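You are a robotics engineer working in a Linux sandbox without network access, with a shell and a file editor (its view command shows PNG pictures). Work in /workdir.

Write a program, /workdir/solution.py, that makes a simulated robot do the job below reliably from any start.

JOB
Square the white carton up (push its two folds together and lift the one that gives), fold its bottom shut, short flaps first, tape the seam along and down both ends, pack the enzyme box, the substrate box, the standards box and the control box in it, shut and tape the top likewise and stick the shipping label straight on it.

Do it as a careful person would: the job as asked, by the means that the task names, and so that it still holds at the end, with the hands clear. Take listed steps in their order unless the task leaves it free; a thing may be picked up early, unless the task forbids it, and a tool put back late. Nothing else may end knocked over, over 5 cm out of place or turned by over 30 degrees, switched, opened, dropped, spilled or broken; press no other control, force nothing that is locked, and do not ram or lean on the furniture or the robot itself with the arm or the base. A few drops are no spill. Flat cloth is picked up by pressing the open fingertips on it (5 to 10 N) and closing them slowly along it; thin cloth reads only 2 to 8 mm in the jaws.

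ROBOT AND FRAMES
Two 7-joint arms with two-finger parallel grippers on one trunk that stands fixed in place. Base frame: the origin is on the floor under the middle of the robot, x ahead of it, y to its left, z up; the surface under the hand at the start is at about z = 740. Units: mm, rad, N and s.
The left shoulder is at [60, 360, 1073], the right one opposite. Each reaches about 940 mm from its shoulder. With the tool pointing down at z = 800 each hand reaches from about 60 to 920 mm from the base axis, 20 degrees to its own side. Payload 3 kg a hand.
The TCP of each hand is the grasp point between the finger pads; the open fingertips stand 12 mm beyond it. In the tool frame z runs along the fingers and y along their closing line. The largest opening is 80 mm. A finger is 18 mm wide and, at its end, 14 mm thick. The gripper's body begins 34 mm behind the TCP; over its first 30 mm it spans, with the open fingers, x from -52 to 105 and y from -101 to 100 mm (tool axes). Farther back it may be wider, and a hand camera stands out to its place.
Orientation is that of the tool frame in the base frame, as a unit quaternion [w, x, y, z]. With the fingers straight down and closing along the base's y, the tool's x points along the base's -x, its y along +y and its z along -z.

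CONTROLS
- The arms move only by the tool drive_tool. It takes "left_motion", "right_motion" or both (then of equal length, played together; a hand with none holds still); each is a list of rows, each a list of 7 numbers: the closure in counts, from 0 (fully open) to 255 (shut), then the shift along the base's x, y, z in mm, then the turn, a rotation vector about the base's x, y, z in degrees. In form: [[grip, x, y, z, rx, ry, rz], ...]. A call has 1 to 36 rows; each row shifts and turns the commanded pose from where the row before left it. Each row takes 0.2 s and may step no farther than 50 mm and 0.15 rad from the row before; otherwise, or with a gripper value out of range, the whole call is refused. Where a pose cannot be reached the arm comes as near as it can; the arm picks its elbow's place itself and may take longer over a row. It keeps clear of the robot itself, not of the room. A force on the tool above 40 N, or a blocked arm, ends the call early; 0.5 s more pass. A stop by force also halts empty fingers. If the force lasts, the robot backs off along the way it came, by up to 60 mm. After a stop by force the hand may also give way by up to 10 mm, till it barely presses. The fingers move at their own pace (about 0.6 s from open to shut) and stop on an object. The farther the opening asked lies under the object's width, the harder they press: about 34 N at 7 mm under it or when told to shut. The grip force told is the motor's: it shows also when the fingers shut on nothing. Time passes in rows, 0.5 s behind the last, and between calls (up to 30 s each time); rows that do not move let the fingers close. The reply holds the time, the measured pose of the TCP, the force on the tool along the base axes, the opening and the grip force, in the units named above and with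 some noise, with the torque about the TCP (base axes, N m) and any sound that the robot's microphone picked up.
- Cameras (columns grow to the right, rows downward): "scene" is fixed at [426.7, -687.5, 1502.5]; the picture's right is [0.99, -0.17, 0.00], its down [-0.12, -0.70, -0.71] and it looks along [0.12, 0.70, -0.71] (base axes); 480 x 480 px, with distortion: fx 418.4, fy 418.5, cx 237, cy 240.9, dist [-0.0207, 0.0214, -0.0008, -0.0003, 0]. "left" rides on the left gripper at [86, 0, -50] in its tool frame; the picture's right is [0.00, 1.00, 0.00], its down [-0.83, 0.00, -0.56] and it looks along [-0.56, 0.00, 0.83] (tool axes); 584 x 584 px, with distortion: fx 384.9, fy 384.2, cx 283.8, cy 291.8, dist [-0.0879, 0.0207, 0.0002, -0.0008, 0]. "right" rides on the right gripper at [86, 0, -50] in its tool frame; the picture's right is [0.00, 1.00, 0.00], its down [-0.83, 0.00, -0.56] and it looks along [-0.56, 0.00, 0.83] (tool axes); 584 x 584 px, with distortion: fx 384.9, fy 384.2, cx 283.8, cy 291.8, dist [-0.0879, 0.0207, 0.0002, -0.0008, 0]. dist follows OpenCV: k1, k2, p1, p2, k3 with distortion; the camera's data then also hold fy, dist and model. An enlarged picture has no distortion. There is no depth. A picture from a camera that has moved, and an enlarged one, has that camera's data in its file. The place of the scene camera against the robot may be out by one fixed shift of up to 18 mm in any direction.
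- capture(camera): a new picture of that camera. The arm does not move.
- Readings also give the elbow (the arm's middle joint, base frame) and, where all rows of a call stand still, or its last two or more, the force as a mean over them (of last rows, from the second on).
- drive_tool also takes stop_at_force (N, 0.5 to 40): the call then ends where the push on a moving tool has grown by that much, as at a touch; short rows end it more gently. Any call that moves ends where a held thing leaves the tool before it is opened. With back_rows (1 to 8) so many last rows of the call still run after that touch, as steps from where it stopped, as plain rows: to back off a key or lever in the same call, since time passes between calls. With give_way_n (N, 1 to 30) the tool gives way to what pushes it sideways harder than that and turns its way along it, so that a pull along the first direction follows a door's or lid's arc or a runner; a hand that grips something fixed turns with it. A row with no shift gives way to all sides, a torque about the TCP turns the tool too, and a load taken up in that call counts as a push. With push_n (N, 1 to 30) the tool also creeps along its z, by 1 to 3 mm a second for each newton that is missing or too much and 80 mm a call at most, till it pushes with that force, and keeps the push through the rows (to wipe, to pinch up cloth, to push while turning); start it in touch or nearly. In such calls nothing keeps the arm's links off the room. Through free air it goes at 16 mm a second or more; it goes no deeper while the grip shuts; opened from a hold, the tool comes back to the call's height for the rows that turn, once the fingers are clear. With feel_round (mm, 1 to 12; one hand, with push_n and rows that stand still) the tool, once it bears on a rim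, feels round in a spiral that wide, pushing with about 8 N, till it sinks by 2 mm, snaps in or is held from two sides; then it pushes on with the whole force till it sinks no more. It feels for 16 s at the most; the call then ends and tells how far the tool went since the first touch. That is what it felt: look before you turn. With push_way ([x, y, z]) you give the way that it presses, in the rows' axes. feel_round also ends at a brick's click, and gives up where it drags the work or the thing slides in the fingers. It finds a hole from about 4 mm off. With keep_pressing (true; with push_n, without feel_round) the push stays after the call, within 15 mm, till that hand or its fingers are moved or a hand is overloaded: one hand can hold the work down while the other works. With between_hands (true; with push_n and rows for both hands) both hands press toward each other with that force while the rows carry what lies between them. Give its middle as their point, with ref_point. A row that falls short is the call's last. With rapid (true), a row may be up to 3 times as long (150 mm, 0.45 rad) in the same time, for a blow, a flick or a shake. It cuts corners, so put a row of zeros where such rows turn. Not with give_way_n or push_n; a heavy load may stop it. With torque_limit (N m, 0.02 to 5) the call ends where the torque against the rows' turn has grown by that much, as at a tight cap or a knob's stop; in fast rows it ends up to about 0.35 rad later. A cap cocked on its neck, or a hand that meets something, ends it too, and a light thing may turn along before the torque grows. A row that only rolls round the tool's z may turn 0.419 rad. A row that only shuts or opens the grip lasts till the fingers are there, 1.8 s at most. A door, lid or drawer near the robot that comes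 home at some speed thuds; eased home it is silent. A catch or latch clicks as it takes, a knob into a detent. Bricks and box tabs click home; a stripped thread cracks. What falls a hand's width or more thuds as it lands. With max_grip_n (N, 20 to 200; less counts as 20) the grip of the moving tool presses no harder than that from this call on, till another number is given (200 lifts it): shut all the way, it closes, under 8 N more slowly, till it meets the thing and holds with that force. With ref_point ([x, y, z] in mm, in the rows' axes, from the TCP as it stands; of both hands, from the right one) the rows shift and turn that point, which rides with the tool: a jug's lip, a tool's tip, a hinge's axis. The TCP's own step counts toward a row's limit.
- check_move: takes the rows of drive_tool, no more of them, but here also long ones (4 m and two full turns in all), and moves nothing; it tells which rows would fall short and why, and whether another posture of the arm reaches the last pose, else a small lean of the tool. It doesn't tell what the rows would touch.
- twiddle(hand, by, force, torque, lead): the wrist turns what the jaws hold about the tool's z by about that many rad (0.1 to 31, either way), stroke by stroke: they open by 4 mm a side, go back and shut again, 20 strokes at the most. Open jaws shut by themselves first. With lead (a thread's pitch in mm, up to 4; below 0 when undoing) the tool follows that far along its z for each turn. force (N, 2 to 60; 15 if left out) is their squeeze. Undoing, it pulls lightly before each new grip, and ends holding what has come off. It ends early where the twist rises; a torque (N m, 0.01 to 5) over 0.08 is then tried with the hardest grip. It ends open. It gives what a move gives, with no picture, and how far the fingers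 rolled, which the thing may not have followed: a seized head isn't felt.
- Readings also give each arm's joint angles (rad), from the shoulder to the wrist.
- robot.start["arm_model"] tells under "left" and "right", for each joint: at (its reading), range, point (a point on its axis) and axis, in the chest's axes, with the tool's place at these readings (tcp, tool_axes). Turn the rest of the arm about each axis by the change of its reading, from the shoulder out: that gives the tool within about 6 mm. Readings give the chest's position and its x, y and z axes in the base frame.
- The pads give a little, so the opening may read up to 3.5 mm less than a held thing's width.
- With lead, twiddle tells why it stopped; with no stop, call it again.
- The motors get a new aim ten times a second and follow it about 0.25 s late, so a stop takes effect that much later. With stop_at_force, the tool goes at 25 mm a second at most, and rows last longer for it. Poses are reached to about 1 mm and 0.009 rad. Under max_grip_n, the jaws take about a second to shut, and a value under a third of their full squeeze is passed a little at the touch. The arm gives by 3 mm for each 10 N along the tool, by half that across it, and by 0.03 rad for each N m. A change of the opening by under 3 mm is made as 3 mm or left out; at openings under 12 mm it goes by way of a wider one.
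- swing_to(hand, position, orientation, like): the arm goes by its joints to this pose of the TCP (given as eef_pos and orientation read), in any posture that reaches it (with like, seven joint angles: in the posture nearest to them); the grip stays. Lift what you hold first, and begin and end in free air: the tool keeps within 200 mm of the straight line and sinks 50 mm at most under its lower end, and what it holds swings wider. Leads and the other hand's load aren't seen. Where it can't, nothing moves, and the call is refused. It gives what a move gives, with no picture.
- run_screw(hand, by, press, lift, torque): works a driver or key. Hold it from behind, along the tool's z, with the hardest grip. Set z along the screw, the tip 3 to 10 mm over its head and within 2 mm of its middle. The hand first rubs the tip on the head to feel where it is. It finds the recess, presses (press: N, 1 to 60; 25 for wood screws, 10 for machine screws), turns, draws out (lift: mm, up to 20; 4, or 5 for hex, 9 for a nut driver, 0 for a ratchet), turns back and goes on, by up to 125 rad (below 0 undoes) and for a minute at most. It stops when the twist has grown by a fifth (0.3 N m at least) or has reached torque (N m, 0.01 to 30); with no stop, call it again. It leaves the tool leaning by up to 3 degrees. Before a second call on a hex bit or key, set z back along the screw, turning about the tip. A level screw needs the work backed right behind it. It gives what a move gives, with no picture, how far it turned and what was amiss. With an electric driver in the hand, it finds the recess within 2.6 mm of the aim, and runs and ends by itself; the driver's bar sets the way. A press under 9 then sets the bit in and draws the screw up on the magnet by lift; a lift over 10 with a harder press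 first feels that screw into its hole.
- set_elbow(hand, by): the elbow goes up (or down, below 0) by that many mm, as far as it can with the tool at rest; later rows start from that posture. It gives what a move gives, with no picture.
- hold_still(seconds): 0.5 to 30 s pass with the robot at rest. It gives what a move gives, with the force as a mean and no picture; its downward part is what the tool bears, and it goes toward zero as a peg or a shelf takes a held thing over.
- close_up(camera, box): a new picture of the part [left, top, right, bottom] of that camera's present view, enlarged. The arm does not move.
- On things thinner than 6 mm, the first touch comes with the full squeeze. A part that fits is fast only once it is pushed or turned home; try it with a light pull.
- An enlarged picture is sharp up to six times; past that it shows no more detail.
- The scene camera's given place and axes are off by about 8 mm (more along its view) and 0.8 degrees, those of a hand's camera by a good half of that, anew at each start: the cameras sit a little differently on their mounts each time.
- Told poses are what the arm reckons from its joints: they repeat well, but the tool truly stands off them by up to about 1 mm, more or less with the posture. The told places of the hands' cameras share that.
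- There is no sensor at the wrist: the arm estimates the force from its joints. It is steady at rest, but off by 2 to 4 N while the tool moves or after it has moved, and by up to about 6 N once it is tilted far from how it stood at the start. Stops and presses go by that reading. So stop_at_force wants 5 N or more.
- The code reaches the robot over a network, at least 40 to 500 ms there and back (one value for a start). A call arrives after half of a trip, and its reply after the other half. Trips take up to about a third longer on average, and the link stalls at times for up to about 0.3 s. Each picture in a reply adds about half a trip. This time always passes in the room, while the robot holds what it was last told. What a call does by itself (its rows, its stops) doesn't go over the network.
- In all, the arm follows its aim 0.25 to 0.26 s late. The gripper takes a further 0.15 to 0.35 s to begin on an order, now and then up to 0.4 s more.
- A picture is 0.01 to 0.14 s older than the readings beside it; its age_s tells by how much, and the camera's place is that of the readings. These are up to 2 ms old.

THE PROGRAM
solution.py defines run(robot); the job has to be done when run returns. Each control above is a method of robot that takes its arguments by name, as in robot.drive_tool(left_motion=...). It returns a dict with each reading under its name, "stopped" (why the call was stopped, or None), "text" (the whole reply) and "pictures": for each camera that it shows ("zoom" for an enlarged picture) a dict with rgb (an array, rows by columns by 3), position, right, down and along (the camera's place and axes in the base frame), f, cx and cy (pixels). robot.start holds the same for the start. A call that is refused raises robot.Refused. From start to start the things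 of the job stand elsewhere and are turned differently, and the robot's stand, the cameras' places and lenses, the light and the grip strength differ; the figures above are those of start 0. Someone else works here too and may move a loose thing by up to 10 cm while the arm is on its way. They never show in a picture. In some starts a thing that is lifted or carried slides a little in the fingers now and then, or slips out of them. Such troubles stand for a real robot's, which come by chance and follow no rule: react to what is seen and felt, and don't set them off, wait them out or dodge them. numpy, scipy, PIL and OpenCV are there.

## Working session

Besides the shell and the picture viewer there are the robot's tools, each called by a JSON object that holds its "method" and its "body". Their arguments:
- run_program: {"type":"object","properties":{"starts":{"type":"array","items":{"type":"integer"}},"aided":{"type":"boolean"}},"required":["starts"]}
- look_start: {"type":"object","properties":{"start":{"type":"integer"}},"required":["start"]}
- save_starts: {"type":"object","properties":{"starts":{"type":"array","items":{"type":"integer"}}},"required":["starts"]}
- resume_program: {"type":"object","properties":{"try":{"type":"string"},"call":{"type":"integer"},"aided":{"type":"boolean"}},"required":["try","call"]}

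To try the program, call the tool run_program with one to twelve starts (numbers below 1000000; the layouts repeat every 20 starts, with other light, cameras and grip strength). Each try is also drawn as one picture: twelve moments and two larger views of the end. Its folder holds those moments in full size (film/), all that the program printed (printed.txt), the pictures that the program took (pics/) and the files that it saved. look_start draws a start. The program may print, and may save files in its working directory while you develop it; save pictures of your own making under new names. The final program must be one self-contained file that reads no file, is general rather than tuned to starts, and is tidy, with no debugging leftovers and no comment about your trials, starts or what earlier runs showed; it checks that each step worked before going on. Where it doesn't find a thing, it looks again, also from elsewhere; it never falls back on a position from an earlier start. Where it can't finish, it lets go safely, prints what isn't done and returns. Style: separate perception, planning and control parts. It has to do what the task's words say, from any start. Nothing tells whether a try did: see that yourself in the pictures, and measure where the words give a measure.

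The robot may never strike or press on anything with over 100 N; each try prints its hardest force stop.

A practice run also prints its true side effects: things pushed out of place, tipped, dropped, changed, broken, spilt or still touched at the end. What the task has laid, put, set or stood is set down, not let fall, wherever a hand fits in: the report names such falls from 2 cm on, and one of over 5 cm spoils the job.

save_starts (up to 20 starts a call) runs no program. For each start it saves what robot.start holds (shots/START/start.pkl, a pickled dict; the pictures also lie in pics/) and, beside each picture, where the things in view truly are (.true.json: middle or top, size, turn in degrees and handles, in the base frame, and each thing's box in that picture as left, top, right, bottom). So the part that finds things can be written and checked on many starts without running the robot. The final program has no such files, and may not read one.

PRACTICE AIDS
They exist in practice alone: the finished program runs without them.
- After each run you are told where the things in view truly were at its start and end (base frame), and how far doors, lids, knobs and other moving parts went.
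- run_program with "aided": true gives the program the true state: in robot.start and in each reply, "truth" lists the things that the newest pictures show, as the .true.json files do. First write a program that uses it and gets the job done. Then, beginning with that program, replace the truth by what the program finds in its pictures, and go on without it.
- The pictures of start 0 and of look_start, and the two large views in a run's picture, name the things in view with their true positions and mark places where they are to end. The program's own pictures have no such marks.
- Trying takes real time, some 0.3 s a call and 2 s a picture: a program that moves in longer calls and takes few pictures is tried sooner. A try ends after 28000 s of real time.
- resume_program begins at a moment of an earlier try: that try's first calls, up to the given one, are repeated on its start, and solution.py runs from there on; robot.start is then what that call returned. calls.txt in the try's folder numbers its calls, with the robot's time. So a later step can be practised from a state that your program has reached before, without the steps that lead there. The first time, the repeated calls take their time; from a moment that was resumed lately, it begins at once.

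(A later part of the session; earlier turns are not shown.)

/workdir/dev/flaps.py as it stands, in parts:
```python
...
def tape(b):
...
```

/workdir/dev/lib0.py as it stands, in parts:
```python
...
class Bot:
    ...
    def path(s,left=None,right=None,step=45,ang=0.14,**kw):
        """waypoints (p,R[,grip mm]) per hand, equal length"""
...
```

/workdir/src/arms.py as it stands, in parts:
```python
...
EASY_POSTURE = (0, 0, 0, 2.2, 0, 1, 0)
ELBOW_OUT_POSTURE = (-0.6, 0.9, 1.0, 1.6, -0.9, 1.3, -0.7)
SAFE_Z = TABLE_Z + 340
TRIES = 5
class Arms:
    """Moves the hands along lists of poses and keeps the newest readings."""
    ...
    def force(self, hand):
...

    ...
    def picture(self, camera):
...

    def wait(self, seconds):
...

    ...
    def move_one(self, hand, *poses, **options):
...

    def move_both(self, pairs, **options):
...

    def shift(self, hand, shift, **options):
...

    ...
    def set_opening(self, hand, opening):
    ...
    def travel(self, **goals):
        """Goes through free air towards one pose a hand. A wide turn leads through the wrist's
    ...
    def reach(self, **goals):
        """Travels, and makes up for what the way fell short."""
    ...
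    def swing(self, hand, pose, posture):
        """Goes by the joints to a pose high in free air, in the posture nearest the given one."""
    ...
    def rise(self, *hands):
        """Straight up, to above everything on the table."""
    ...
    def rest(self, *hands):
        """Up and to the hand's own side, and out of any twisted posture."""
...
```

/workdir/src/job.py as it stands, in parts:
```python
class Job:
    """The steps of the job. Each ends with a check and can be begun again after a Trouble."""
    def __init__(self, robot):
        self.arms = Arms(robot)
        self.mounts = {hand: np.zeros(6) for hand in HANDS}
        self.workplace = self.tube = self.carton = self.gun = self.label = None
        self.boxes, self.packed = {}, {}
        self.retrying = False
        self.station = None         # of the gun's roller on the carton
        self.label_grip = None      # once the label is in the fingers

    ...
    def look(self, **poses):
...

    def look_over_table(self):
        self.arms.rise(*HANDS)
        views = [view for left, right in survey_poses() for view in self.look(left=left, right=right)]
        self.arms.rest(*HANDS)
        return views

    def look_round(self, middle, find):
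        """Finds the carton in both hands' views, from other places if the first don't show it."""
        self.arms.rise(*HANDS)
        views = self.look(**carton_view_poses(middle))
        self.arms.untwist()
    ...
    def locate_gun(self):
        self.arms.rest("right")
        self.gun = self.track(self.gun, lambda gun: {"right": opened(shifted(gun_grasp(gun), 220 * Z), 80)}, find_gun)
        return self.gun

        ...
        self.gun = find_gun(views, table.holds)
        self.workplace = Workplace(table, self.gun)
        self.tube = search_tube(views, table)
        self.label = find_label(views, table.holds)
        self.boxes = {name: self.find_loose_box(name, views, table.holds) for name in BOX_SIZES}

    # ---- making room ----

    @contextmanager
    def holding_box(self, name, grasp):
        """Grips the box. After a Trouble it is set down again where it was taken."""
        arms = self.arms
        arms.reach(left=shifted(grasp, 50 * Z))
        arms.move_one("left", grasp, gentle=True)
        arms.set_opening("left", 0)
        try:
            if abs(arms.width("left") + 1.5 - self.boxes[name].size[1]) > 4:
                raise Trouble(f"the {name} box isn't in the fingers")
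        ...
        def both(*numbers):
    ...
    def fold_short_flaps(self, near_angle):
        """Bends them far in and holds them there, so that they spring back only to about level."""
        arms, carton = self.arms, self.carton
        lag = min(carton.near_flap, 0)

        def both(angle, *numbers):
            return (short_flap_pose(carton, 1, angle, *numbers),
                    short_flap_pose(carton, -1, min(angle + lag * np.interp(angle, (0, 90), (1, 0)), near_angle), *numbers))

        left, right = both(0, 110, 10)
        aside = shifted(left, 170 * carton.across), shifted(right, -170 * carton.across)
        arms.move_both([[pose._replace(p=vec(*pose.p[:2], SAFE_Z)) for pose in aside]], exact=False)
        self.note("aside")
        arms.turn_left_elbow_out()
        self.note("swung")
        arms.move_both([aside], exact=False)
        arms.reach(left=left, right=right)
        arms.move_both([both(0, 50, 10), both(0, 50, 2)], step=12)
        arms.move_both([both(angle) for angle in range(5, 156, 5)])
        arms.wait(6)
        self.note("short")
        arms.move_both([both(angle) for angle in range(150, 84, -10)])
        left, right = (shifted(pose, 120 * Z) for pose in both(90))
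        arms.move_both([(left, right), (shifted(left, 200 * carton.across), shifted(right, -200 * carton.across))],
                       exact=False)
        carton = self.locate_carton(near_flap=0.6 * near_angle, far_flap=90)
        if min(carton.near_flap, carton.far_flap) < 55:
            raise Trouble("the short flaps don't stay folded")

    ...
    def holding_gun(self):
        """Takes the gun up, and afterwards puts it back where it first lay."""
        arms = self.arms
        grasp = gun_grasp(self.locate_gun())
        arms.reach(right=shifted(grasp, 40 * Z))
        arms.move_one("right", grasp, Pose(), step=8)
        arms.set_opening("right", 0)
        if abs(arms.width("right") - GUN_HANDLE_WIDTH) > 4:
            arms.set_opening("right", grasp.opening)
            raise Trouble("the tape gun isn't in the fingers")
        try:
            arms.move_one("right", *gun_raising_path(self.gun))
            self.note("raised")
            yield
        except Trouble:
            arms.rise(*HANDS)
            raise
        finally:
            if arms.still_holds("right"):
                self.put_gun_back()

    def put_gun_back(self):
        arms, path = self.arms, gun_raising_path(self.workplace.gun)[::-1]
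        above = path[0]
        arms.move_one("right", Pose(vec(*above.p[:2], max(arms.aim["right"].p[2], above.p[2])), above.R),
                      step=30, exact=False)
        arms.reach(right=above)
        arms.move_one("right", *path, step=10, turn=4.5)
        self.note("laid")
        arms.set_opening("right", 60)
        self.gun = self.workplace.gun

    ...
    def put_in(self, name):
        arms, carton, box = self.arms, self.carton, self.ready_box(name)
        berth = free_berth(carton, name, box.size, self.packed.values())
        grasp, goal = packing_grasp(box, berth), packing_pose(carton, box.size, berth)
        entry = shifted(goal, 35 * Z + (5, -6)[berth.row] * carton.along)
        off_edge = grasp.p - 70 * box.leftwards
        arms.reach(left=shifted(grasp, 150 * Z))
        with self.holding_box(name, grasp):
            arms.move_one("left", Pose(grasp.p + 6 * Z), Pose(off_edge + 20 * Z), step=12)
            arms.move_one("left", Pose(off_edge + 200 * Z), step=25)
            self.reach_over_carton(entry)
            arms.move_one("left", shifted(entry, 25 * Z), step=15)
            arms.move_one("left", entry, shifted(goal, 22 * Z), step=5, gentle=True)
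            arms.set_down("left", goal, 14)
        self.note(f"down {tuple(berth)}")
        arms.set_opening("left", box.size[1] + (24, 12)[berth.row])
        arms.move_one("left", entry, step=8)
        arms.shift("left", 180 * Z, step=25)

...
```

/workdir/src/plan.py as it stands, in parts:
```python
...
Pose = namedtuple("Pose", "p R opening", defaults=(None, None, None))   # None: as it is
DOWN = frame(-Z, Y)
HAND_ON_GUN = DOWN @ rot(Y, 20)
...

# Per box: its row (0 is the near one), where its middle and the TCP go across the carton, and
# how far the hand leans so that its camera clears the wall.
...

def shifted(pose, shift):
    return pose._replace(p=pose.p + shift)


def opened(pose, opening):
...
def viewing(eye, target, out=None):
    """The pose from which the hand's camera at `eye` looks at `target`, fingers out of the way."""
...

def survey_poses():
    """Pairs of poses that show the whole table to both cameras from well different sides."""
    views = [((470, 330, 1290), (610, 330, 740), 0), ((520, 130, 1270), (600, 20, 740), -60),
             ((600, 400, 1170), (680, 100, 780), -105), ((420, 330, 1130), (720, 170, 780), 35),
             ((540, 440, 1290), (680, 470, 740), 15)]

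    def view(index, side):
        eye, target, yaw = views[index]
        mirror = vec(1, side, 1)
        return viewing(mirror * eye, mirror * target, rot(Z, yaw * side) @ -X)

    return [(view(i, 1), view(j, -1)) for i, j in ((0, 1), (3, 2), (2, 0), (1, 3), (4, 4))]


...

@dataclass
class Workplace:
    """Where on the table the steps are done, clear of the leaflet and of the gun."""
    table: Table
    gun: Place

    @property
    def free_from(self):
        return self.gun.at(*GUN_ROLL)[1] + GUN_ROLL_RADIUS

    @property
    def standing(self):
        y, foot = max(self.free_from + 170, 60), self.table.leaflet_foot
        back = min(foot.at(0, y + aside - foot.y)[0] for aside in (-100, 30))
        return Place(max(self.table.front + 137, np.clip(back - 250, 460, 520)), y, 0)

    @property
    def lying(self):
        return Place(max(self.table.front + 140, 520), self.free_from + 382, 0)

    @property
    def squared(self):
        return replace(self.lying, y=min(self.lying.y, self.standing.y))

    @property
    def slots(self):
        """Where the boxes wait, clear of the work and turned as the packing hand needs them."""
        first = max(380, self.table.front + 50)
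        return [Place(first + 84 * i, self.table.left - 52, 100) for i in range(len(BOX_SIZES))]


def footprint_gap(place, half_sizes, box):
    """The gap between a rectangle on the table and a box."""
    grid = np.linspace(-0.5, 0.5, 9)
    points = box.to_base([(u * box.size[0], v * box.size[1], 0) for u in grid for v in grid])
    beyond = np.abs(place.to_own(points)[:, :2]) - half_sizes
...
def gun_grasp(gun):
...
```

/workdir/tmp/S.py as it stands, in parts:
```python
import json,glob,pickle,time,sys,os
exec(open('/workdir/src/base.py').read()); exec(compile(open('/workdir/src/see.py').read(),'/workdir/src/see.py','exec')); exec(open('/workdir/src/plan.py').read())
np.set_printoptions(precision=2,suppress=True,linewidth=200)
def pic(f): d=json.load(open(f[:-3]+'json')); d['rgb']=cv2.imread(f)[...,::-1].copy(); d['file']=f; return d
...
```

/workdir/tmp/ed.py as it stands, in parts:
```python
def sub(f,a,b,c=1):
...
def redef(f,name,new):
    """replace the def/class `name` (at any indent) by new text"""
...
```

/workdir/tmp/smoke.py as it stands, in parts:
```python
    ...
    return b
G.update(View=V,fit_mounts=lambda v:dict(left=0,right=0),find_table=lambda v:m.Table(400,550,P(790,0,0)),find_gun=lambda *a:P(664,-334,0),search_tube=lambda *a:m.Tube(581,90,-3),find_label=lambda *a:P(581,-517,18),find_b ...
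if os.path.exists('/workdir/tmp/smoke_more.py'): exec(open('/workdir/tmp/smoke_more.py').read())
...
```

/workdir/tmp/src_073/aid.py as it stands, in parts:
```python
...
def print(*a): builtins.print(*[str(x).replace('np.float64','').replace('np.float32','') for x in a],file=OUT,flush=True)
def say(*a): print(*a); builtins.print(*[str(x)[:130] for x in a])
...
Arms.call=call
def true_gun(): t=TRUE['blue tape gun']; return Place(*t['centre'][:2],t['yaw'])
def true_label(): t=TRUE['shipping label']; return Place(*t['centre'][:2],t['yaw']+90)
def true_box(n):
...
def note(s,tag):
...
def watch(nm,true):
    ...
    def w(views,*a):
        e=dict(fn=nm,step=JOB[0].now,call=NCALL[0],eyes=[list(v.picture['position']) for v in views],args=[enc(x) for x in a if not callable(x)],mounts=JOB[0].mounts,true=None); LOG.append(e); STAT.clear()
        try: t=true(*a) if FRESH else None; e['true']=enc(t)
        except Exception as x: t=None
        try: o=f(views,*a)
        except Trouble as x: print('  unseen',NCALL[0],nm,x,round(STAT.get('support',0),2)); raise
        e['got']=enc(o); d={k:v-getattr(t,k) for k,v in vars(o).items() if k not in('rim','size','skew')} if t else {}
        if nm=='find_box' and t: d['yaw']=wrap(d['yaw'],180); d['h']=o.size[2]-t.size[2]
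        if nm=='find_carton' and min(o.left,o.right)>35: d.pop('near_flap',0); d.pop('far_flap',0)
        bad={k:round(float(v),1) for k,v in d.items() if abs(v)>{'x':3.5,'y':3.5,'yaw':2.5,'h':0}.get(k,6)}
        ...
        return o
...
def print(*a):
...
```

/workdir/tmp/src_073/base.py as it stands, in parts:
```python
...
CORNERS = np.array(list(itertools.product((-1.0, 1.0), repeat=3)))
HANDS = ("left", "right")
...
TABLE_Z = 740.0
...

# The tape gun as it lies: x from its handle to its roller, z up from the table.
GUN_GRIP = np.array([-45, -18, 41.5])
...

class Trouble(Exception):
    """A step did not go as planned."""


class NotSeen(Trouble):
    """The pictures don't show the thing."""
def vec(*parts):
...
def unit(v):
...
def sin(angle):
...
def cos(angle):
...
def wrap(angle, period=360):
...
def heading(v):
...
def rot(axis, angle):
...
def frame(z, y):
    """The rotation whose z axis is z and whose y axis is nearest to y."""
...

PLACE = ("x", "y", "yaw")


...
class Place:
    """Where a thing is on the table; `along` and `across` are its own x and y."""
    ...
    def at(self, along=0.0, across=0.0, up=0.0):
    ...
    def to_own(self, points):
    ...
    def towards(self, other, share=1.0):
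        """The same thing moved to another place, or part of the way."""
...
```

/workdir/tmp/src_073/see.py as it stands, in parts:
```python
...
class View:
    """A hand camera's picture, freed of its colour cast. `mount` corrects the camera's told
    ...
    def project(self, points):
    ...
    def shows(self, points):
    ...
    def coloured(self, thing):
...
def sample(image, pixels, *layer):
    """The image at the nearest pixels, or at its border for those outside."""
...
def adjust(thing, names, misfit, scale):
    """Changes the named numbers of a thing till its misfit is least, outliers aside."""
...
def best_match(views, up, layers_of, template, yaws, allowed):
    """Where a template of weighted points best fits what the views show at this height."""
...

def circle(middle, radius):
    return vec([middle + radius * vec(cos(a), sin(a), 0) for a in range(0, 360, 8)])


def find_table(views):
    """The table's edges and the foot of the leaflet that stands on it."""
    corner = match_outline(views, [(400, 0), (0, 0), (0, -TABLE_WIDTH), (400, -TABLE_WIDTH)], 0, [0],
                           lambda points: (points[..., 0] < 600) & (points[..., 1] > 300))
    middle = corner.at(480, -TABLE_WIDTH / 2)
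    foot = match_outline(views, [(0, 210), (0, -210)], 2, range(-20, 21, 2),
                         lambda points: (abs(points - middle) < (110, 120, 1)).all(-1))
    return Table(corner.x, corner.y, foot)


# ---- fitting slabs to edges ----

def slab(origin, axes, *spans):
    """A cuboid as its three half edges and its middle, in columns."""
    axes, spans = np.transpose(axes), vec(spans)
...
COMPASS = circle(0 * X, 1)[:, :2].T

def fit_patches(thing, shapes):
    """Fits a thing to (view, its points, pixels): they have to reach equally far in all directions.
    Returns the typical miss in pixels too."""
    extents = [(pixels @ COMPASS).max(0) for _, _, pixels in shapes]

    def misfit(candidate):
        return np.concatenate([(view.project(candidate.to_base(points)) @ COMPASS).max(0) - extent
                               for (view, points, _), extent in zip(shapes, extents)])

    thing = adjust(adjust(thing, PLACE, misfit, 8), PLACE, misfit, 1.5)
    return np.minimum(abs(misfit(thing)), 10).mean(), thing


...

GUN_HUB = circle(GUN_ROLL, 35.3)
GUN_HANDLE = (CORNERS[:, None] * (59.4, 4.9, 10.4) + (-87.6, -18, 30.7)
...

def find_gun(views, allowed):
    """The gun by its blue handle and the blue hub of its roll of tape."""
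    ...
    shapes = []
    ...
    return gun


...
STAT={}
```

View /workdir/tmp/m1.jpg

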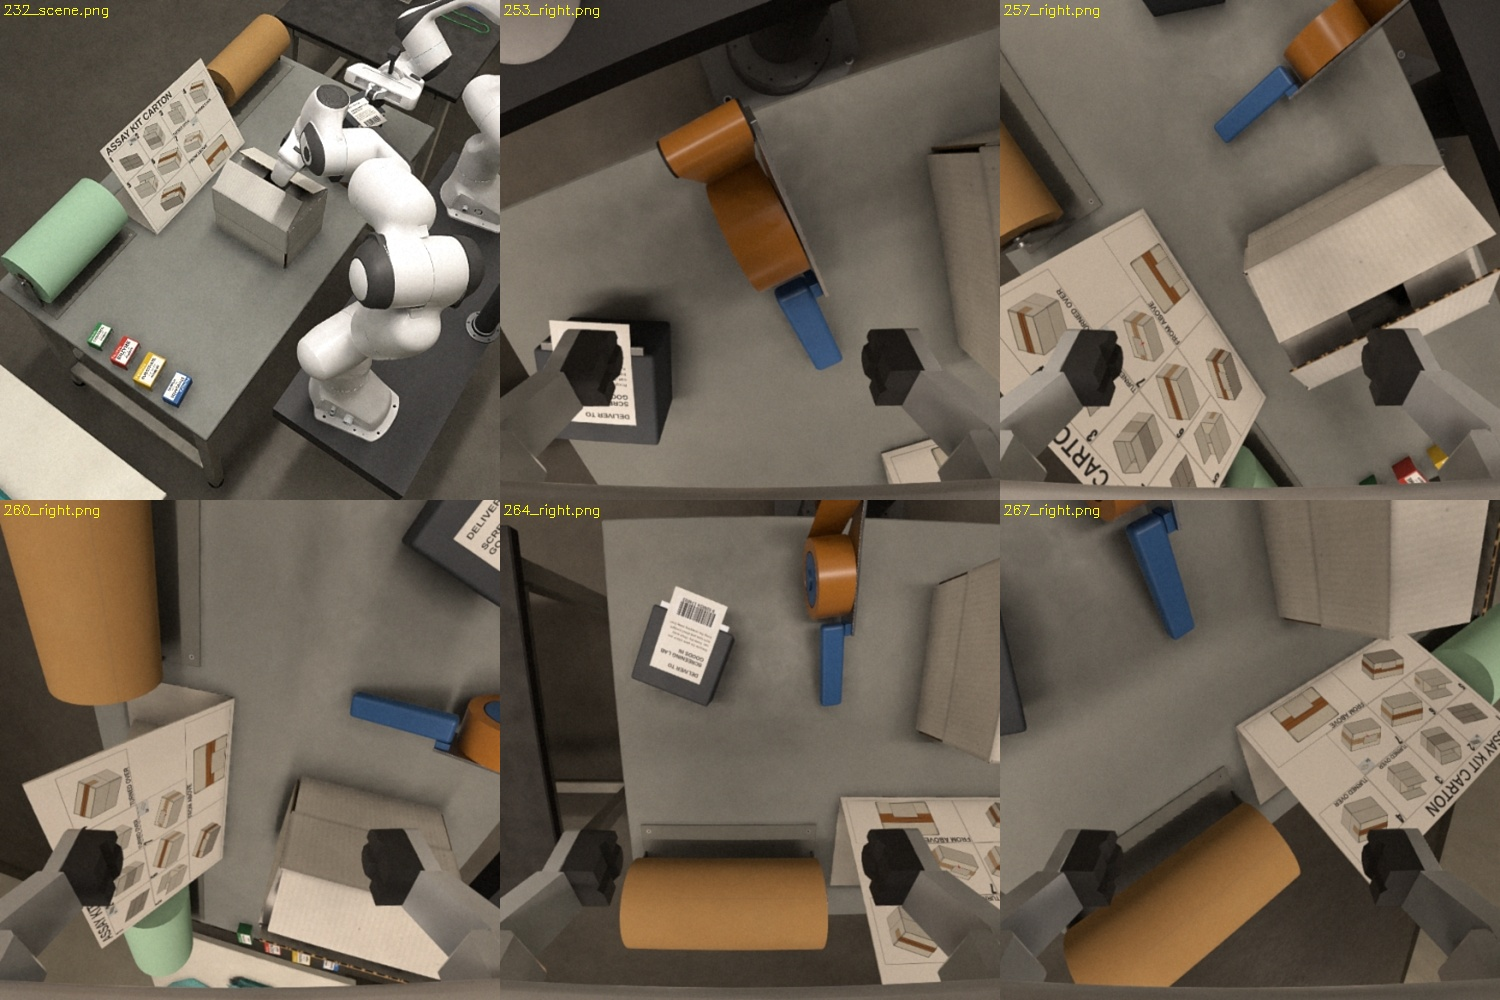

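```bash
cd /workdir && for s in 21 22 26; do echo == $s; ./p 074_start$s | sed -n '/^enzyme/,/^short2/p' | grep -E "box.*\] s|down|AGAIN|laid" | cut -c1-110; done; ./p 074_start21 | sed -n '/^park/,/^flat/p' | cut -c1-150;  ./p 074_start26 | sed -n '/^substrate/,/^standards/p' | head -12| cut -c1-150
```

```text
== 21
  284 down (0, -23, 0, 22, 0) l[2 0 1]w43.5q1.0,0.6,-0.3,2.1,0.1,1.1,-1.1 r[0 0 0]w80.0q0.2,-0.4,-0.3,2.4,-0.1
  295 box enzyme 408.0 61.2 86.4 (70, 45, 36) [-46. -23.] s0.79 [(0.85), (0.5), (0.34)] 
  308 box enzyme 408.9 38.9 88.1 (70, 45, 36) [-45. -41.] s0.82 [(0.87), (0.36), (0.31)] 
  322 box enzyme 399.4 37.2 97.7 (70, 45, 36) [-54. -43.] s0.76 [(0.83), (0.45), (0.29)] 
  338 down (0, 39, 26, 33, 0) l[3 1 0]w48.8q1.0,0.6,-0.3,2.0,-0.1,1.2,-1.0 r[ 0  0 -1]w80.0q-0.3,-0.4,0.1,2.5,
  349 box substrate 406.7 119.2 88.9 (80, 50, 38) [-48.  39.] s0.86 [(0.93), (0.4), (0.12)] 
  362 box substrate 382.2 122.6 78.8 (80, 50, 38) [-71.  42.] s0.89 [(0.96), (0.47), (0.23)] 
  379 down (1, -25, 0, 22, 0) l[ 1  2 -1]w40.7q0.5,0.5,0.2,2.2,-0.6,0.8,-0.4 r[0 1 0]w80.0q-0.6,-0.4,0.4,2.5,0
  391 box standards 455.9 54.7 87.6 (75, 42, 34) [  4. -25.] s0.77 [(0.85), (0.42), (0.42)] 
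  407 down (1, 48, 30, 35, 0) l[ 3  0 -1]w39.5q0.7,0.5,0.0,2.2,-0.6,0.9,-0.4 r[ 0 -1 -1]w80.0q-0.1,-0.4,-0.0,2
  418 box control 458.9 129.2 88.4 (60, 40, 32) [ 6. 50.] s0.83 [(0.91), (0.64), (0.38)] 
== 22
  348 down (0, -23, 0, 22, 0) l[-1  1  1]w43.5q0.3,0.8,0.2,1.7,-0.3,1.3,-1.0 r[2 1 2]w80.0q-0.3,-0.4,0.1,2.4,0
  359 box enzyme 540.4 82.7 85.7 (70, 45, 36) [-45. -24.] s0.73 [(0.79), (0.41), (0.33)] 
  373 box enzyme 525.4 58.9 86.9 (70, 45, 36) [-58. -48.] s0.70 [(0.78), (0.28), (0.37)] 
  389 down (0, 39, 26, 33, 0) l[-1  1  3]w49.0q0.8,0.8,-0.3,1.7,-0.1,1.3,-1.2 r[0 0 2]w80.0q-0.8,-0.4,0.6,2.4,
  401 box substrate 540.8 144.8 90.3 (80, 50, 38) [-46.  38.] s0.81 [(0.89), (0.41), (0.28)] 
  414 box substrate 514.9 149.4 77.0 (80, 50, 38) [-70.  41.] s0.88 [(0.96), (0.46), (0.27)] 
  430 down (1, -25, 0, 22, 0) l[ 0  2 -1]w40.0q0.6,0.6,-0.1,1.9,-0.4,0.8,-0.8 r[ 2 -1  3]w80.0q-0.3,-0.4,0.1,2
  441 box standards 588.2 88.9 88.4 (75, 42, 34) [  5. -16.] s0.84 [(0.92), (0.41), (0.28)] 
  457 down (1, 48, 30, 35, 34) l[0 4 0]w39.7q0.7,0.7,-0.2,1.9,-0.5,1.0,-0.7 r[0 0 0]w80.0q-0.5,-0.4,0.3,2.4,0.
  469 box control 590.4 170.7 86.6 (60, 40, 32) [ 5. 65.] s0.84 [(0.62), (0.37), (0.52)] {'y': 14.7, 'yaw': -1
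== 26
AGAIN enzyme 262 row 8 (left hand): the held thing left the tool
  306 down (0, -23, 0, 22, 0) l[0 1 0]w43.6q0.9,0.6,-0.3,2.0,0.1,1.1,-1.1 r[ 0 -2 -1]w79.9q-0.1,-0.4,-0.0,2.4,
  317 box enzyme 446.7 69.4 87.3 (70, 45, 36) [-44. -24.] s0.80 [(0.87), (0.46), (0.38)] 
  331 box enzyme 428.5 47.5 89.7 (70, 45, 36) [-61. -47.] s0.71 [(0.78), (0.44), (0.22)] 
AGAIN substrate 343 the substrate box isn't in the fingers.
  387 down (0, 39, 26, 33, 0) l[1 2 0]w48.8q0.5,0.6,0.1,2.0,-0.3,1.3,-0.9 r[ 0 -1  2]w79.9q-0.6,-0.4,0.4,2.4,0
  399 box substrate 444.5 132.9 88.8 (80, 50, 38) [-47.  39.] s0.72 [(0.8), (0.25), (0.14)] 
  412 box substrate 418.1 136.4 77.3 (80, 50, 38) [-71.  41.] s0.66 [(0.74), (0.3), (0.2)] 
AGAIN standards 424 row 7 (left hand): the held thing left the tool
  468 down (1, -25, 0, 22, 0) l[1 0 0]w40.6q1.4,0.7,-0.7,2.2,0.2,0.7,-1.1 r[ 0 -1  1]w79.9q-0.4,-0.4,0.2,2.4,0
  480 box standards 491.9 68.7 88.3 (75, 42, 34) [  4. -25.] s0.73 [(0.81), (0.26), (0.37)] 
  496 down (1, 48, 30, 35, 0) l[2 1 1]w39.6q1.3,0.7,-0.7,2.1,-0.0,0.8,-0.9 r[0 0 2]w79.9q-0.6,-0.4,0.4,2.4,0.2
  509 box control 495.5 143.0 89.0 (60, 40, 32) [ 6. 49.] s0.85 [(0.93), (0.63), (0.09)] 
park 20 37.5
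  22 box substrate 462.3 581.2 -0.2 (80, 50, 38)  s0.85 [(0.92), (0.18), (0.14)] 
  31 box standards 653.0 558.9 119.1 (75, 42, 34)  s0.74 [(0.8), (0.2), (0.13)] 
AGAIN park 36 the standards box isn't in the fingers.
  36  l[1 2 1]w61.9q0.3,0.8,-0.6,1.8,0.7,0.7,1.3 r[ 0  0 -2]w80.0q0.1,-0.4,-0.3,2.4,-0.1,1.1,-0.1 
  swing 41 left [0.7, -0.6, -0.8, 2.4, -0.4, 1.2, 0.2]
  45 tube  466.8 222.3 -7.7 2.0  s0.81  
  47 box standards 730.5 540.7 120.5 (75, 42, 34)  s0.95 [(1.03), (0.36), (0.01)] 
  49 box standards 729.3 540.7 122.0 (75, 42, 34)  s0.84 [(0.91), (0.23), (0.18)] 
  52 slid l[5 1 3]w0.0q-0.3,0.7,0.1,1.8,-0.1,0.6,-0.2 r[-1  0 -2]w80.0q0.4,0.3,0.2,1.5,0.0,1.3,-1.8 
  55 box standards 694.1 540.7 122.0 (75, 42, 34)  s0.81 [(0.88), (0.18), (0.2)] 
  64 box enzyme 670.5 437.4 123.4 (70, 45, 36)  s0.87 [(0.95), (0.21), (0.22)] 
  67 slid l[2 1 6]w0.0q-0.2,0.6,0.1,2.0,-0.1,0.5,-0.1 r[ 0  1 -1]w80.0q0.4,0.3,0.2,1.5,0.0,1.3,-1.8 
  70 box enzyme 664.0 436.9 123.5 (70, 45, 36)  s0.82 [(0.9), 0, (0.21)] 
  79 box control 480.0 407.8 175.3 (60, 40, 32)  s0.83 [(0.91), (0.25), (0.33)] 
flat 87 182.2
substrate 332 778.2
  swing 335 left [0.8, -0.6, -0.9, 2.4, -0.5, 1.2, 0.2]
  337 box substrate 463.0 648.3 99.7 (80, 50, 38)  s0.77 [(0.85), (0.09), (0.2)] 
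AGAIN substrate 343 the substrate box isn't in the fingers.
  343  l[ 1 -1 -2]w71.6q-0.1,0.5,-0.4,2.4,-1.2,0.4,-0.7 r[0 0 0]w79.9q-0.4,-0.4,0.2,2.5,0.1,1.1,-0.2 
  351 carton  490.7 92.5 -1.4 102.8 -43.4 -42.1 -34.2 -0.8 1.5  s0.73  
  355 carton  490.7 92.4 -1.4 102.8 -42.2 -42.1 -34.2 -0.8 1.5  s0.74  
  unseen 359 find_box the substrate box isn't to be seen 0
  363 box substrate 459.3 573.2 100.0 (80, 50, 38)  s0.63 [(0.71), (0.23), (0.34)] 
  365 box substrate 459.5 572.8 100.4 (80, 50, 38)  s0.83 [(0.91), (0.15), (0.13)] 
  367 box substrate 458.5 573.0 100.2 (80, 50, 38)  s0.64 [(0.72), (0.15), (0.12)] 
  376 box substrate 463.1 647.1 99.7 (80, 50, 38)  s0.85 [(0.92), (0.18), (0.16)] 
```

```bash
cd /workdir && cat tmp/S.py src/extra.py
cat > tmp/e75.py <<'EOF'
import sys; sys.path.insert(0,'/workdir/tmp')
from ed import *
# elbows
redef('arms','turn_left_elbow_out','''
    def reach_side_by_side(self, **goals):
        """For poses one behind the other: the elbows are turned outwards first, high up, since
        the forearms would bar each other's way."""
        high = {hand: goal._replace(p=vec(goal.p[0], goal.p[1] + 170 * (hand == "left"), SAFE_Z))
                for hand, goal in goals.items()}
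        self.travel(**high)
        for hand in HANDS:
            self.swing(hand, high[hand], ELBOWS_OUT[hand])
        self.reach(**goals)
''')
sub('arms','ELBOW_OUT_POSTURE = (-0.6, 0.9, 1.0, 1.6, -0.9, 1.3, -0.7)','ELBOWS_OUT = {"left": (-0.6, 0.9, 1.0, 1.6, -0.9, 1.3, -0.7), "right": (1.8, 0.7, -1.0, 2.0, 0.7, 0.9, -1.1)}')
s=open('/workdir/src/job.py').read()
a=s.index('        aside = shifted(left, 170 * carton.across), shifted(right, -170'); b=s.index('        arms.move_both([both(0, 50, 10)')
open('/workdir/src/job.py','w').write(s[:a]+'        arms.reach_side_by_side(left=left, right=right)\n        self.note("ready")\n'+s[b:])
# berths
s=open('/workdir/src/plan.py').read()
a=s.index('# Per box: its row'); b=s.index('def shifted')
open('/workdir/src/plan.py','w').write(s[:a].rstrip()+'\n\n\n'+s[b:])
redef('plan','free_berth','''
@dataclass
class Berth:
    """A box's place in the carton: its row (0 is the near one), how far across, and how high."""
    row: int
    across: float
    floor: float = 0.0

    @property
    def tcp_across(self):
        return np.interp(self.across, (-23, 39, 48), (0, 26, 30))

    @property
    def lean(self):
        """How far the hand leans to the right, so that its camera clears the left wall."""
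        return np.interp(self.across, (-23, 39, 48), (22, 33, 35))


BERTHS = {"enzyme": Berth(0, -23), "substrate": Berth(0, 39), "standards": Berth(1, -25), "control": Berth(1, 48)}


def free_berth(carton, name, size, packed):
    """The free berth nearest to the box's own; if there is none, one on top of another box."""
    def is_free(berth):
        place = Place(*carton.at((-19 - size[1] / 2, 6)[berth.row], berth.across)[:2], carton.yaw)
        return all(footprint_gap(place, (size[1] / 2, size[0] / 2), box) > -1 for box in packed)

    own, leftmost = BERTHS[name], 82 - size[0] // 2
    berths = [Berth(row, across) for row in (own.row, 1 - own.row)
              for across in sorted(range(-25, leftmost + 1), key=lambda across: abs(across - own.across))]
    if free := next(filter(is_free, berths), None):
        return free
    under = min(packed, key=lambda box: abs(carton.to_own(box.at())[0] - 6))
    return Berth(1, np.clip(carton.to_own(under.at())[1], -25, leftmost), under.size[2])
''')
sub('job','tuple(berth)','tuple(vars(berth).values())')
# gun
sub('base','''@dataclass
class Tube(Place):''','''@dataclass
class Gun(Place):
    """The tape gun, and the part of it that it rests on."""
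    rest: str = "plate"

    @property
    def on_edge(self):
        return self.rest in ("roll", "roller")

    @property
    def tilt(self):
        roll, pitch = GUN_RESTS[self.rest]
        return rot(Y, -pitch) @ rot(X, roll)

    def to_base(self, points):
        return super().to_base(points @ self.tilt.T - Z * (GUN_TAPE @ self.tilt[2]).min())


@dataclass
class Tube(Place):''')
s=open('/workdir/src/base.py').read()
a=s.index('# The tape gun as it lies'); b=s.index('class Trouble')
s=s[:a].rstrip()+'\nTAIL = 43.0                                 # how far the tape gun runs down each end wall\n\n\n'+s[b:]
s=s.replace('''PLACE = ("x", "y", "yaw")
''','''def circle(middle, radius):
    return vec([middle + radius * vec(cos(a), sin(a), 0) for a in range(0, 360, 8)])


# The tape gun as it lies on its side plate: x from its handle to its roller, z up from the table.
GUN_GRIP, GUN_HANDLE_END, GUN_HANDLE_WIDTH = vec(-45, -18, 41.5), vec(-132, -18, 31), 22.0
GUN_ROLLER = vec(141.5, -50.5, 29)
GUN_ROLL, GUN_ROLL_RADIUS = vec(36.3, 9, 54), 54.0
GUN_HUB = circle(GUN_ROLL, 35.3)
GUN_HANDLE = (CORNERS[:, None] * (59.4, 4.9, 10.4) + (-87.6, -18, 30.7)
              + 5.4 * unit([c for c in itertools.product((-1, 0, 1), repeat=3) if any(c)])).reshape(-1, 3)
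GUN_ROLLER_RIMS = np.vstack([circle(GUN_ROLLER + up * Z, 12) for up in (-29, 25)])
GUN_ROLL_RIMS = np.vstack([circle(GUN_ROLL + up * Z, GUN_ROLL_RADIUS) for up in (-50, 0)])
GUN_TAPE = np.vstack([GUN_ROLL_RIMS, GUN_ROLLER_RIMS])
GUN_RESTS = {"plate": (0, 0), "hub": (180, 0), "roll": (-90, 21.7), "roller": (90, 6.6)}   # roll and pitch

PLACE = ("x", "y", "yaw")
''')
open('/workdir/src/base.py','w').write(s)
redef('see','circle','#X'); sub('see','#X\n\n\n','')
s=open('/workdir/src/see.py').read()
a=s.index('GUN_HUB = '); b=s.index('def find_gun'); open('/workdir/src/see.py','w').write(s[:a]+s[b:])
EOF
python3 tmp/e75.py; ls runs/074_start27/pics | head -8
```

```text
import json,glob,pickle,time,sys,os
exec(open('/workdir/src/base.py').read()); exec(compile(open('/workdir/src/see.py').read(),'/workdir/src/see.py','exec')); exec(open('/workdir/src/plan.py').read())
np.set_printoptions(precision=2,suppress=True,linewidth=200)
def pic(f): d=json.load(open(f[:-3]+'json')); d['rgb']=cv2.imread(f)[...,::-1].copy(); d['file']=f; return d
def sdir(i): return glob.glob(f'/workdir/runs/03[012]_start{i}')[0]
def spics(i,h,first=1): return [pic(f) for f in sorted(glob.glob(sdir(i)+f'/pics/*{h}.png'))[first:]]
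def truth(i): return json.load(open(sdir(i)+'/truth.json'))
def looks(run):
    """the logged looks of a run with their pictures"""
    d=glob.glob(f'/workdir/runs/{run}*')[0] if '_' not in run else '/workdir/runs/'+run
    L=pickle.load(open(d+'/log.pkl','rb'))['log']; F={h:sorted(glob.glob(d+f'/pics/*_{h}.png'),key=lambda f:int(f.split('/')[-1].split('_')[0]))[1:] for h in HANDS}
    for e in L:
        e['files']={}
        for h in e['calls']:
            p,R=e['poses'][h]; eye=p+R@CAMERA_IN_TOOL
            while F[h]:
                f=F[h].pop(0)
                if np.linalg.norm(vec(json.load(open(f[:-3]+'json'))['position'])-eye)<3: e['files'][h]=f; break
    return L
def mounts(key,P):
    f=f'/workdir/tmp/cache/{key}.npy'; os.makedirs('/workdir/tmp/cache',exist_ok=True)
    if not os.path.exists(f): np.save(f,list(fit_mounts([[View(p,np.zeros(6)) for p in P(h)] for h in HANDS]).values()))
    return dict(zip(HANDS,np.load(f)))
def sviews(i): m=mounts(f's{i}',lambda h:spics(i,h)); return [View(p,m[h]) for h in HANDS for p in spics(i,h)]
def err(o,t,dy=0,per=360): return '%4.1f %4.1f %4.1f'%(o.x-t['centre'][0],o.y-t['centre'][1],wrap(o.yaw-t['yaw']-dy,per))
def draw(v,slabs,k=1):
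    im=cv2.resize(np.clip(v.rgb,0,255).astype(np.uint8)[...,::-1],None,fx=k,fy=k,interpolation=cv2.INTER_CUBIC); o=Outline(v,slabs); P=o.points(slabs)
    for u,n in zip(v.project(P),o.nearness(P,3)): cv2.circle(im,tuple(np.rint(((u+.5)*k-.5)*16).astype(int).tolist()),20,(0,255,0) if n>.4 else (0,0,255),-1,cv2.LINE_AA,4)
    return im

def tr(a,tag):
    a.picture('scene'); a.picture('left'); t=TRUE['white carton']; w=[TRUE[n]['now'] if 'back' not in n else 180-TRUE[n]['now'] for n in FRESH if n.endswith('wall')]
    print('   ',tag,'white carton' in FRESH,t['centre'],t['tilt'],t['foot_top_z'],w[:1],*[f"{h[0]}{a.pose(h).p[1:]}{a.force(h)[1:]}" for h in HANDS])
_mb=Arms.move_both; _mo=Arms.move_one
def mb(s,pairs,**k):
    for p in pairs: _mb(s,[p],**k); tr(s,'b')
def mo(s,h,*p,**k):
    try: _mo(s,h,*p,**k)
    finally: tr(s,h)
Arms.move_both=mb; Arms.move_one=mo; TRIES=1
000_left.json
000_left.png
000_right.json
000_right.png
000_scene.json
000_scene.png
005_left.json
005_left.png
```

```bash
cd /workdir && cat > tmp/e75b.py <<'EOF'
import sys; sys.path.insert(0,'/workdir/tmp')
from ed import *
redef('see','find_gun','''
def match_gun(views, allowed, rest):
    """Roughly, from the blue of its handle and hub and the colour of its tape."""
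    hub = rest == "plate"
    blue = np.vstack([np.linspace((-148, -18, 31), (-30, -18, 31), 60), circle(GUN_ROLL, 25)[:45 * hub]])
    marks = np.vstack([blue, circle(GUN_ROLL - 25 * Z, 46)])
    weights = np.eye(2)[(np.arange(len(marks)) >= len(blue)).astype(int)]
    place = best_match(views, 48, lambda view, pixels: sample(np.dstack([view.coloured("gun"), view.coloured("tape")]), pixels),
                       lambda yaw: (Gun(0, 0, yaw, rest).to_base(marks) * (1, 1, 0), weights), range(-180, 180, 3), allowed)
    return Gun(place.x, place.y, place.yaw, rest)


def fit_gun(views, gun):
    shapes = []
    head = (GUN_HUB, "gun") if gun.rest == "plate" else (GUN_TAPE, "tape")
    for view, (part, colour) in itertools.product(views, ((GUN_HANDLE, "gun"), head)):
        expected = (view.project(gun.to_base(part)) @ COMPASS).max(0)
        patches = [p for p in view.patches(colour) if np.median(abs((p @ COMPASS).max(0) - expected)) < 20]
        if patches and view.shows(gun.to_base(part)).all():
            shapes.append((view, part, max(patches, key=len)))
    return fit_patches(gun, shapes) if len({id(part) for _, part, _ in shapes}) == 2 else None


def gun_agreement(views, gun):
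    """How well the colours round the gun agree with those that it would have: 1 at best."""
    common = either = np.zeros(2)
    for view in views:
        drawn = np.zeros_like(view.unhidden)
        parts = [(GUN_HANDLE, 1), (GUN_ROLL_RIMS, 2), (GUN_ROLLER_RIMS, 2)]
        parts += [(GUN_HUB, 1)] * int((view.eye - gun.to_base(GUN_ROLL)) @ rot(Z, gun.yaw) @ gun.tilt @ Z > 0)
        for part, number in parts:
            cv2.fillConvexPoly(drawn, cv2.convexHull(view.project(gun.to_base(part)).astype(np.int32)), number)
        near = (cv2.dilate(drawn, np.ones((25, 25))) > 0) & (view.unhidden > 0)
        expected, seen = drawn[near] == [[1], [2]], vec([view.coloured(colour)[near] for colour in ("gun", "tape")]) > 0
        common, either = common + (expected & seen).sum(1), either + (expected | seen).sum(1)
    return (common / (either + 1)).mean()


def find_gun(views, allowed):
    """The tape gun, whichever way up."""
    guns = filter(None, (fit_gun(views, match_gun(views, allowed, rest)) for rest in GUN_RESTS))
    guns = list(guns); STAT['box'] = {g.rest: round(gun_agreement(views, g), 2) for g in guns}
    gun = max(guns, key=partial(gun_agreement, views), default=None)
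    if gun is None or gun_agreement(views, gun) < 0.5:
        raise NotSeen("the tape gun isn't to be seen")
    return gun
''')
redef('see','fit_patches','''
def fit_patches(thing, shapes):
    """Fits a thing to (view, its points, pixels): they have to reach equally far in all directions."""
    extents = [(pixels @ COMPASS).max(0) for _, _, pixels in shapes]

    def misfit(candidate):
        return np.concatenate([(view.project(candidate.to_base(points)) @ COMPASS).max(0) - extent
                               for (view, points, _), extent in zip(shapes, extents)])

    return adjust(adjust(thing, PLACE, misfit, 8), PLACE, misfit, 1.5)
''')
EOF
python3 tmp/e75b.py
cat > tmp/L.py <<'EOF'
exec(open('/workdir/tmp/S.py').read())
def dec(o):
    if isinstance(o,tuple) and len(o) and isinstance(o[0],str) and o[0]=='@': return globals()[o[1]](**dec(o[2]))
    return {k:dec(v) for k,v in o.items()} if isinstance(o,dict) else o
def entries(run,fn=None):
    """logged looks of a run, each with its views"""
    d='/workdir/runs/'+run; L=pickle.load(open(d+'/log.pkl','rb'))['log']
    F=[(f,json.load(open(f[:-3]+'json'))['position']) for h in HANDS for f in glob.glob(d+f'/pics/*_{h}.png')]
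    P=vec([p for f,p in F]); N=vec([int(f.split('/')[-1].split('_')[0]) for f,p in F])
    for e in L:
        if fn and e['fn']!=fn: continue
        fs=[F[np.argmin(np.linalg.norm(P-eye,axis=1)+.002*abs(N-e['call']*1.13))][0] for eye in e['eyes']]
        e['files']=fs; e['views']=[View(pic(f),e['mounts'][f.split('_')[-1][:-4]]) for f in fs]; e['true']=dec(e['true']); e['args']=[dec(a) for a in e['args']]; yield e
EOF
cat > tmp/t_gun.py <<'EOF'
exec(open('/workdir/tmp/L.py').read())
for run in sys.argv[1:]:
  for e in list(entries(run,'find_gun'))[:8]:
    t=time.time()
    try: g=find_gun(e['views'],lambda p:(p[...,0]<760)&(p[...,1]<50))
    except NotSeen: g=None
    print(run,e['call'],len(e['views']),g and (round(g.x,1),round(g.y,1),round(g.yaw,1),g.rest),e['true'] and tuple(vars(e['true']).values()),{k:float(v) for k,v in STAT['box'].items()},round(time.time()-t,1))
EOF
python3 tmp/t_gun.py 074_start27 074_start22 074_start26
```

```text
074_start27 19 10 (482.9, -205.5, 5.6, 'plate') (482.0, -205.0, 6.0) {'plate': 0.8, 'hub': 0.3, 'roll': 0.33, 'roller': 0.27} 8.5
074_start27 158 1 (482.8, -205.7, 5.6, 'plate') (482.0, -205.0, 6.0) {'plate': 0.86, 'roller': 0.42} 5.6
074_start27 183 1 (405.6, -223.6, -19.4, 'plate') (405.0, -223.0, -19.0) {'plate': 0.85} 5.8
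074_start27 185 1 (405.5, -223.8, -19.3, 'plate') (405.0, -223.0, -19.0) {'plate': 0.84, 'roller': 0.42} 5.8
074_start27 213 1 (386.1, -177.2, -171.8, 'roll') (390.0, -205.0, -173.0) {'roll': 0.85, 'roller': 0.76} 5.5
074_start27 231 10 None (390.0, -205.0, -173.0) {'plate': 0.38} 7.8
074_start27 251 1 (386.3, -177.3, -171.9, 'roll') (390.0, -205.0, -173.0) {'roll': 0.85, 'roller': 0.77} 6.0
074_start27 269 10 None (390.0, -205.0, -173.0) {'plate': 0.38, 'hub': 0.42} 8.3
074_start22 19 10 (642.4, -131.5, -3.1, 'plate') (643.0, -131.0, -3.0) {'plate': 0.83, 'hub': 0.37, 'roll': 0.38, 'roller': 0.34} 8.7
074_start22 238 1 (641.9, -131.3, -3.1, 'plate') (643.0, -131.0, -3.0) {'plate': 0.86, 'hub': 0.35, 'roller': 0.43} 5.9
074_start22 539 1 (644.5, -133.1, -3.5, 'plate') (646.0, -133.0, -3.0) {'plate': 0.86, 'hub': 0.35, 'roller': 0.42} 5.7
074_start26 19 10 (539.4, -141.4, -6.3, 'plate') (540.0, -142.0, -6.0) {'plate': 0.83, 'hub': 0.34, 'roll': 0.37, 'roller': 0.31} 8.8
074_start26 158 1 (539.2, -140.8, -6.3, 'plate') (540.0, -142.0, -6.0) {'plate': 0.86, 'roller': 0.42} 5.9
074_start26 557 1 (540.1, -141.8, -6.8, 'plate') (541.0, -143.0, -7.0) {'plate': 0.86, 'roller': 0.42} 6.0
```

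```bash
cd /workdir && cat > tmp/e75c.py <<'EOF'
import sys; sys.path.insert(0,'/workdir/tmp')
from ed import *
sub('see','if len({id(part) for _, part, _ in shapes}) == 2 else None','if shapes else gun')
redef('see','find_gun','''
def find_gun(views, allowed):
    """The tape gun, whichever way up."""
    for rests, least in ((["plate"], 0.7), (GUN_RESTS, 0.5)):
        guns = [fit_gun(views, match_gun(views, allowed, rest)) for rest in rests]
        STAT['box'] = {g.rest: round(gun_agreement(views, g), 2) for g in guns}
        gun = max(guns, key=partial(gun_agreement, views))
        if gun_agreement(views, gun) > least:
            return gun
    raise NotSeen("the tape gun isn't to be seen")
''')
sub('plan','def survey_poses():','def survey_poses(ahead):')
sub('plan','viewing(mirror * eye, mirror * target,','viewing(mirror * eye + ahead * X, mirror * target + ahead * X,')
sub('job','survey_poses()','survey_poses(SURVEY_SHIFTS[self.surveys % 3])')
redef('job','look_over_table','''
    def look_over_table(self):
        """Views of the whole table, from other places than last time."""
        poses = survey_poses(ahead=(0, -90, 40)[self.surveys % 3])
        self.surveys += 1
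        self.arms.rise(*HANDS)
        views = [view for left, right in poses for view in self.look(left=left, right=right)]
        self.arms.rest(*HANDS)
        return views
''')
sub('job','''        self.retrying = False
''','''        self.retrying = False
        self.surveys = 0
''')
redef('plan','gun_raising_path','''
def gun_raising_path(gun, home):
    """Stands the gun up on its roller, at its own place; lifted flat, it would pivot in the pads."""
    lying = rot(Z, gun.yaw)
    spin = Rotation.from_matrix(frame(-Y, X) @ lying.T).as_rotvec()
    path = []
    for share in np.linspace(0, 1, 31):
        R = Rotation.from_rotvec(spin * share).as_matrix() @ lying
        height = np.interp(share, (0.8, 1), (0, 25)) - ((GUN_ROLLER_RIMS - GUN_GRIP) @ R[2]).min()
        path.append(Pose(gun.towards(home, share).at(*GUN_GRIP[:2], height), R @ HAND_ON_GUN))
    return path


def gun_relaying_path(gun, goal):
    """For a fallen gun: held by the handle's end, it swings down between the pads as it is lifted,
    and swings flat again as it is laid at the goal. The first pose is the grasp."""
    def hand_yaw(lying, flip):
        closing = rot(Z, lying.yaw) @ lying.tilt @ (Z if gun.on_edge else Y)
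        return 15 + wrap(heading(closing) - 90 + flip - 15)

    def arc(lying, leans):
        end, R = lying.to_base(GUN_HANDLE_END), rot(Z, hand_yaw(lying, best_flip)) @ DOWN
        foot = vec(*end[:2], TABLE_Z) + 280 * lying.along
        return [Pose(foot + (end + 5 * Z - foot) * cos(angle) + 292 * sin(angle) * Z,
                     rot(lying.across, -np.interp(angle, (0, 90), leans)) @ R) for angle in range(0, 91, 3)]

    best_flip = min((0, 180), key=lambda flip: max(abs(hand_yaw(lying, flip) - 15) for lying in (gun, goal)))
    up, down = arc(gun, (0, 0)), arc(goal, (10, 55))[::-1]
    halfway = rot(Z, (hand_yaw(gun, best_flip) + hand_yaw(goal, best_flip)) / 2) @ DOWN
    return [*up, Pose((up[-1].p + down[0].p) / 2 + 10 * Z, halfway), *down]


def gun_tipping_path(gun):
    """Shut fingers push a gun that stands on its edge over onto its plate."""
    top, away = gun.to_base(GUN_ROLL) + 48 * Z, rot(Z, gun.yaw) @ gun.tilt @ -Z
    return [Pose(top + push * away + up * Z, DOWN, 0) for push, up in ((-30, 60), (-30, 0), (45, 0), (45, 60))]


def gun_view_pose(gun):
    if gun.rest == "plate" and abs(gun.yaw) < 45:
        return opened(shifted(gun_grasp(gun), 220 * Z), 80)
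    return viewing(gun.at(up=400) - 100 * X, gun.at())
''')
sub('plan','    gun: Place','    gun: Gun')
sub('job','opened(shifted(gun_grasp(gun), 220 * Z), 80)','gun_view_pose(gun)')
sub('job','gun_raising_path(self.gun)','gun_raising_path(self.gun, self.workplace.gun)')
sub('job','''        arms, path = self.arms, gun_raising_path(self.workplace.gun)[::-1]
''','''        arms, home = self.arms, self.workplace.gun
        path = gun_raising_path(home, home)[::-1]
''')
sub('job','self.gun = self.workplace.gun','self.gun = home')
sub('job','''    @contextmanager
    def holding_gun''','''    def relay_gun(self, goal):
        arms = self.arms
        grasp, *path = gun_relaying_path(self.gun, goal)
        arms.reach(right=opened(shifted(grasp, 200 * Z), 60))
        arms.move_one("right", shifted(grasp, 50 * Z), step=25)
        arms.move_one("right", grasp, gentle=True)
        arms.set_opening("right", 0)
        self.note("relay")
        try:
            arms.move_one("right", *path, step=15, turn=5)
            self.note("relaid")
            self.gun = goal
        finally:
            arms.set_opening("right", 60)

    def ready_gun(self):
        """Finds the gun, and lays it back in its place if it has fallen otherwise."""
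        arms, home = self.arms, self.workplace.gun
        on_edge = Gun(*home.at(0, -35)[:2], home.yaw, "roller")
        for _ in range(4):
            gun = self.locate_gun()
            if gun.rest == "plate" and gun.near(home, 110, 35):
                return
            if gun.rest == "roller" and gun.near(on_edge, 60, 25):
                above, *path = gun_tipping_path(gun)
                arms.reach(right=above)
                arms.move_one("right", *path, step=10)
                self.gun = home
            else:
                self.relay_gun(on_edge if gun.on_edge else home)
        raise Trouble("the tape gun doesn't lie ready")

    @contextmanager
    def holding_gun''')
sub('job','''        grasp = gun_grasp(self.locate_gun())
''','''        self.ready_gun()
        grasp = gun_grasp(self.gun)
''')
sub('aid',"return Place(*t['centre'][:2],t['yaw'])\ndef true_label","return Gun(*t['centre'][:2],t['yaw'])\ndef true_label")
sub('aid',"not in('rim','size','skew')","not in('rim','size','skew','rest')")
EOF
python3 tmp/e75c.py && ./b && python3 tmp/smoke.py 2>&1 | tail -3; sed -i 's/find_gun=lambda \*a:P(664/find_gun=lambda *a:m.Gun(664/' tmp/smoke.py; python3 tmp/smoke.py 2>&1 | tail -3
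cat > src/extra.py <<'EOF'

def test(s):
    a=s.arms
    for h in (60,200):
        s.ready_gun(); g=gun_grasp(s.gun); a.reach(right=shifted(g,40*Z)); a.move_one('right',g,Pose(),step=8); a.set_opening('right',0)
        try:
            a.move_one('right',*gun_raising_path(s.gun,s.workplace.gun)); a.shift('right',h*Z)
        except Trouble as t: say(t)
        a.set_opening('right',80); a.wait(2); a.picture('scene'); say('dropped',NCALL[0])
    s.ready_gun(); a.picture('scene')
_mo=Arms.move_one
def mo(s,h,*p,**k):
    if len(p)>50:
        for i in range(0,len(p),8): _mo(s,h,*p[i:i+8],**k); s.picture('scene'); print('   ',i,s.force(h))
    else: _mo(s,h,*p,**k)
Arms.move_one=mo; TRIES=1; Job.tape_seam=test
EOF
./b from 074_start21 tape1 upto flip extra
```

```text
    if gun.rest == "plate" and abs(gun.yaw) < 45:
       ^^^^^^^^
AttributeError: 'Place' object has no attribute 'rest'
smoke ok 513
resume 074_start21 169
```

```bash
cd /workdir && sed -i 's/^    a=s.arms$/    a=s.arms; s.gun=Gun(**vars(s.gun)); s.workplace.gun=Gun(**vars(s.workplace.gun))/' src/extra.py && ./b from 074_start21 tape1 upto flip extra
```

```text
resume 074_start21 169
```

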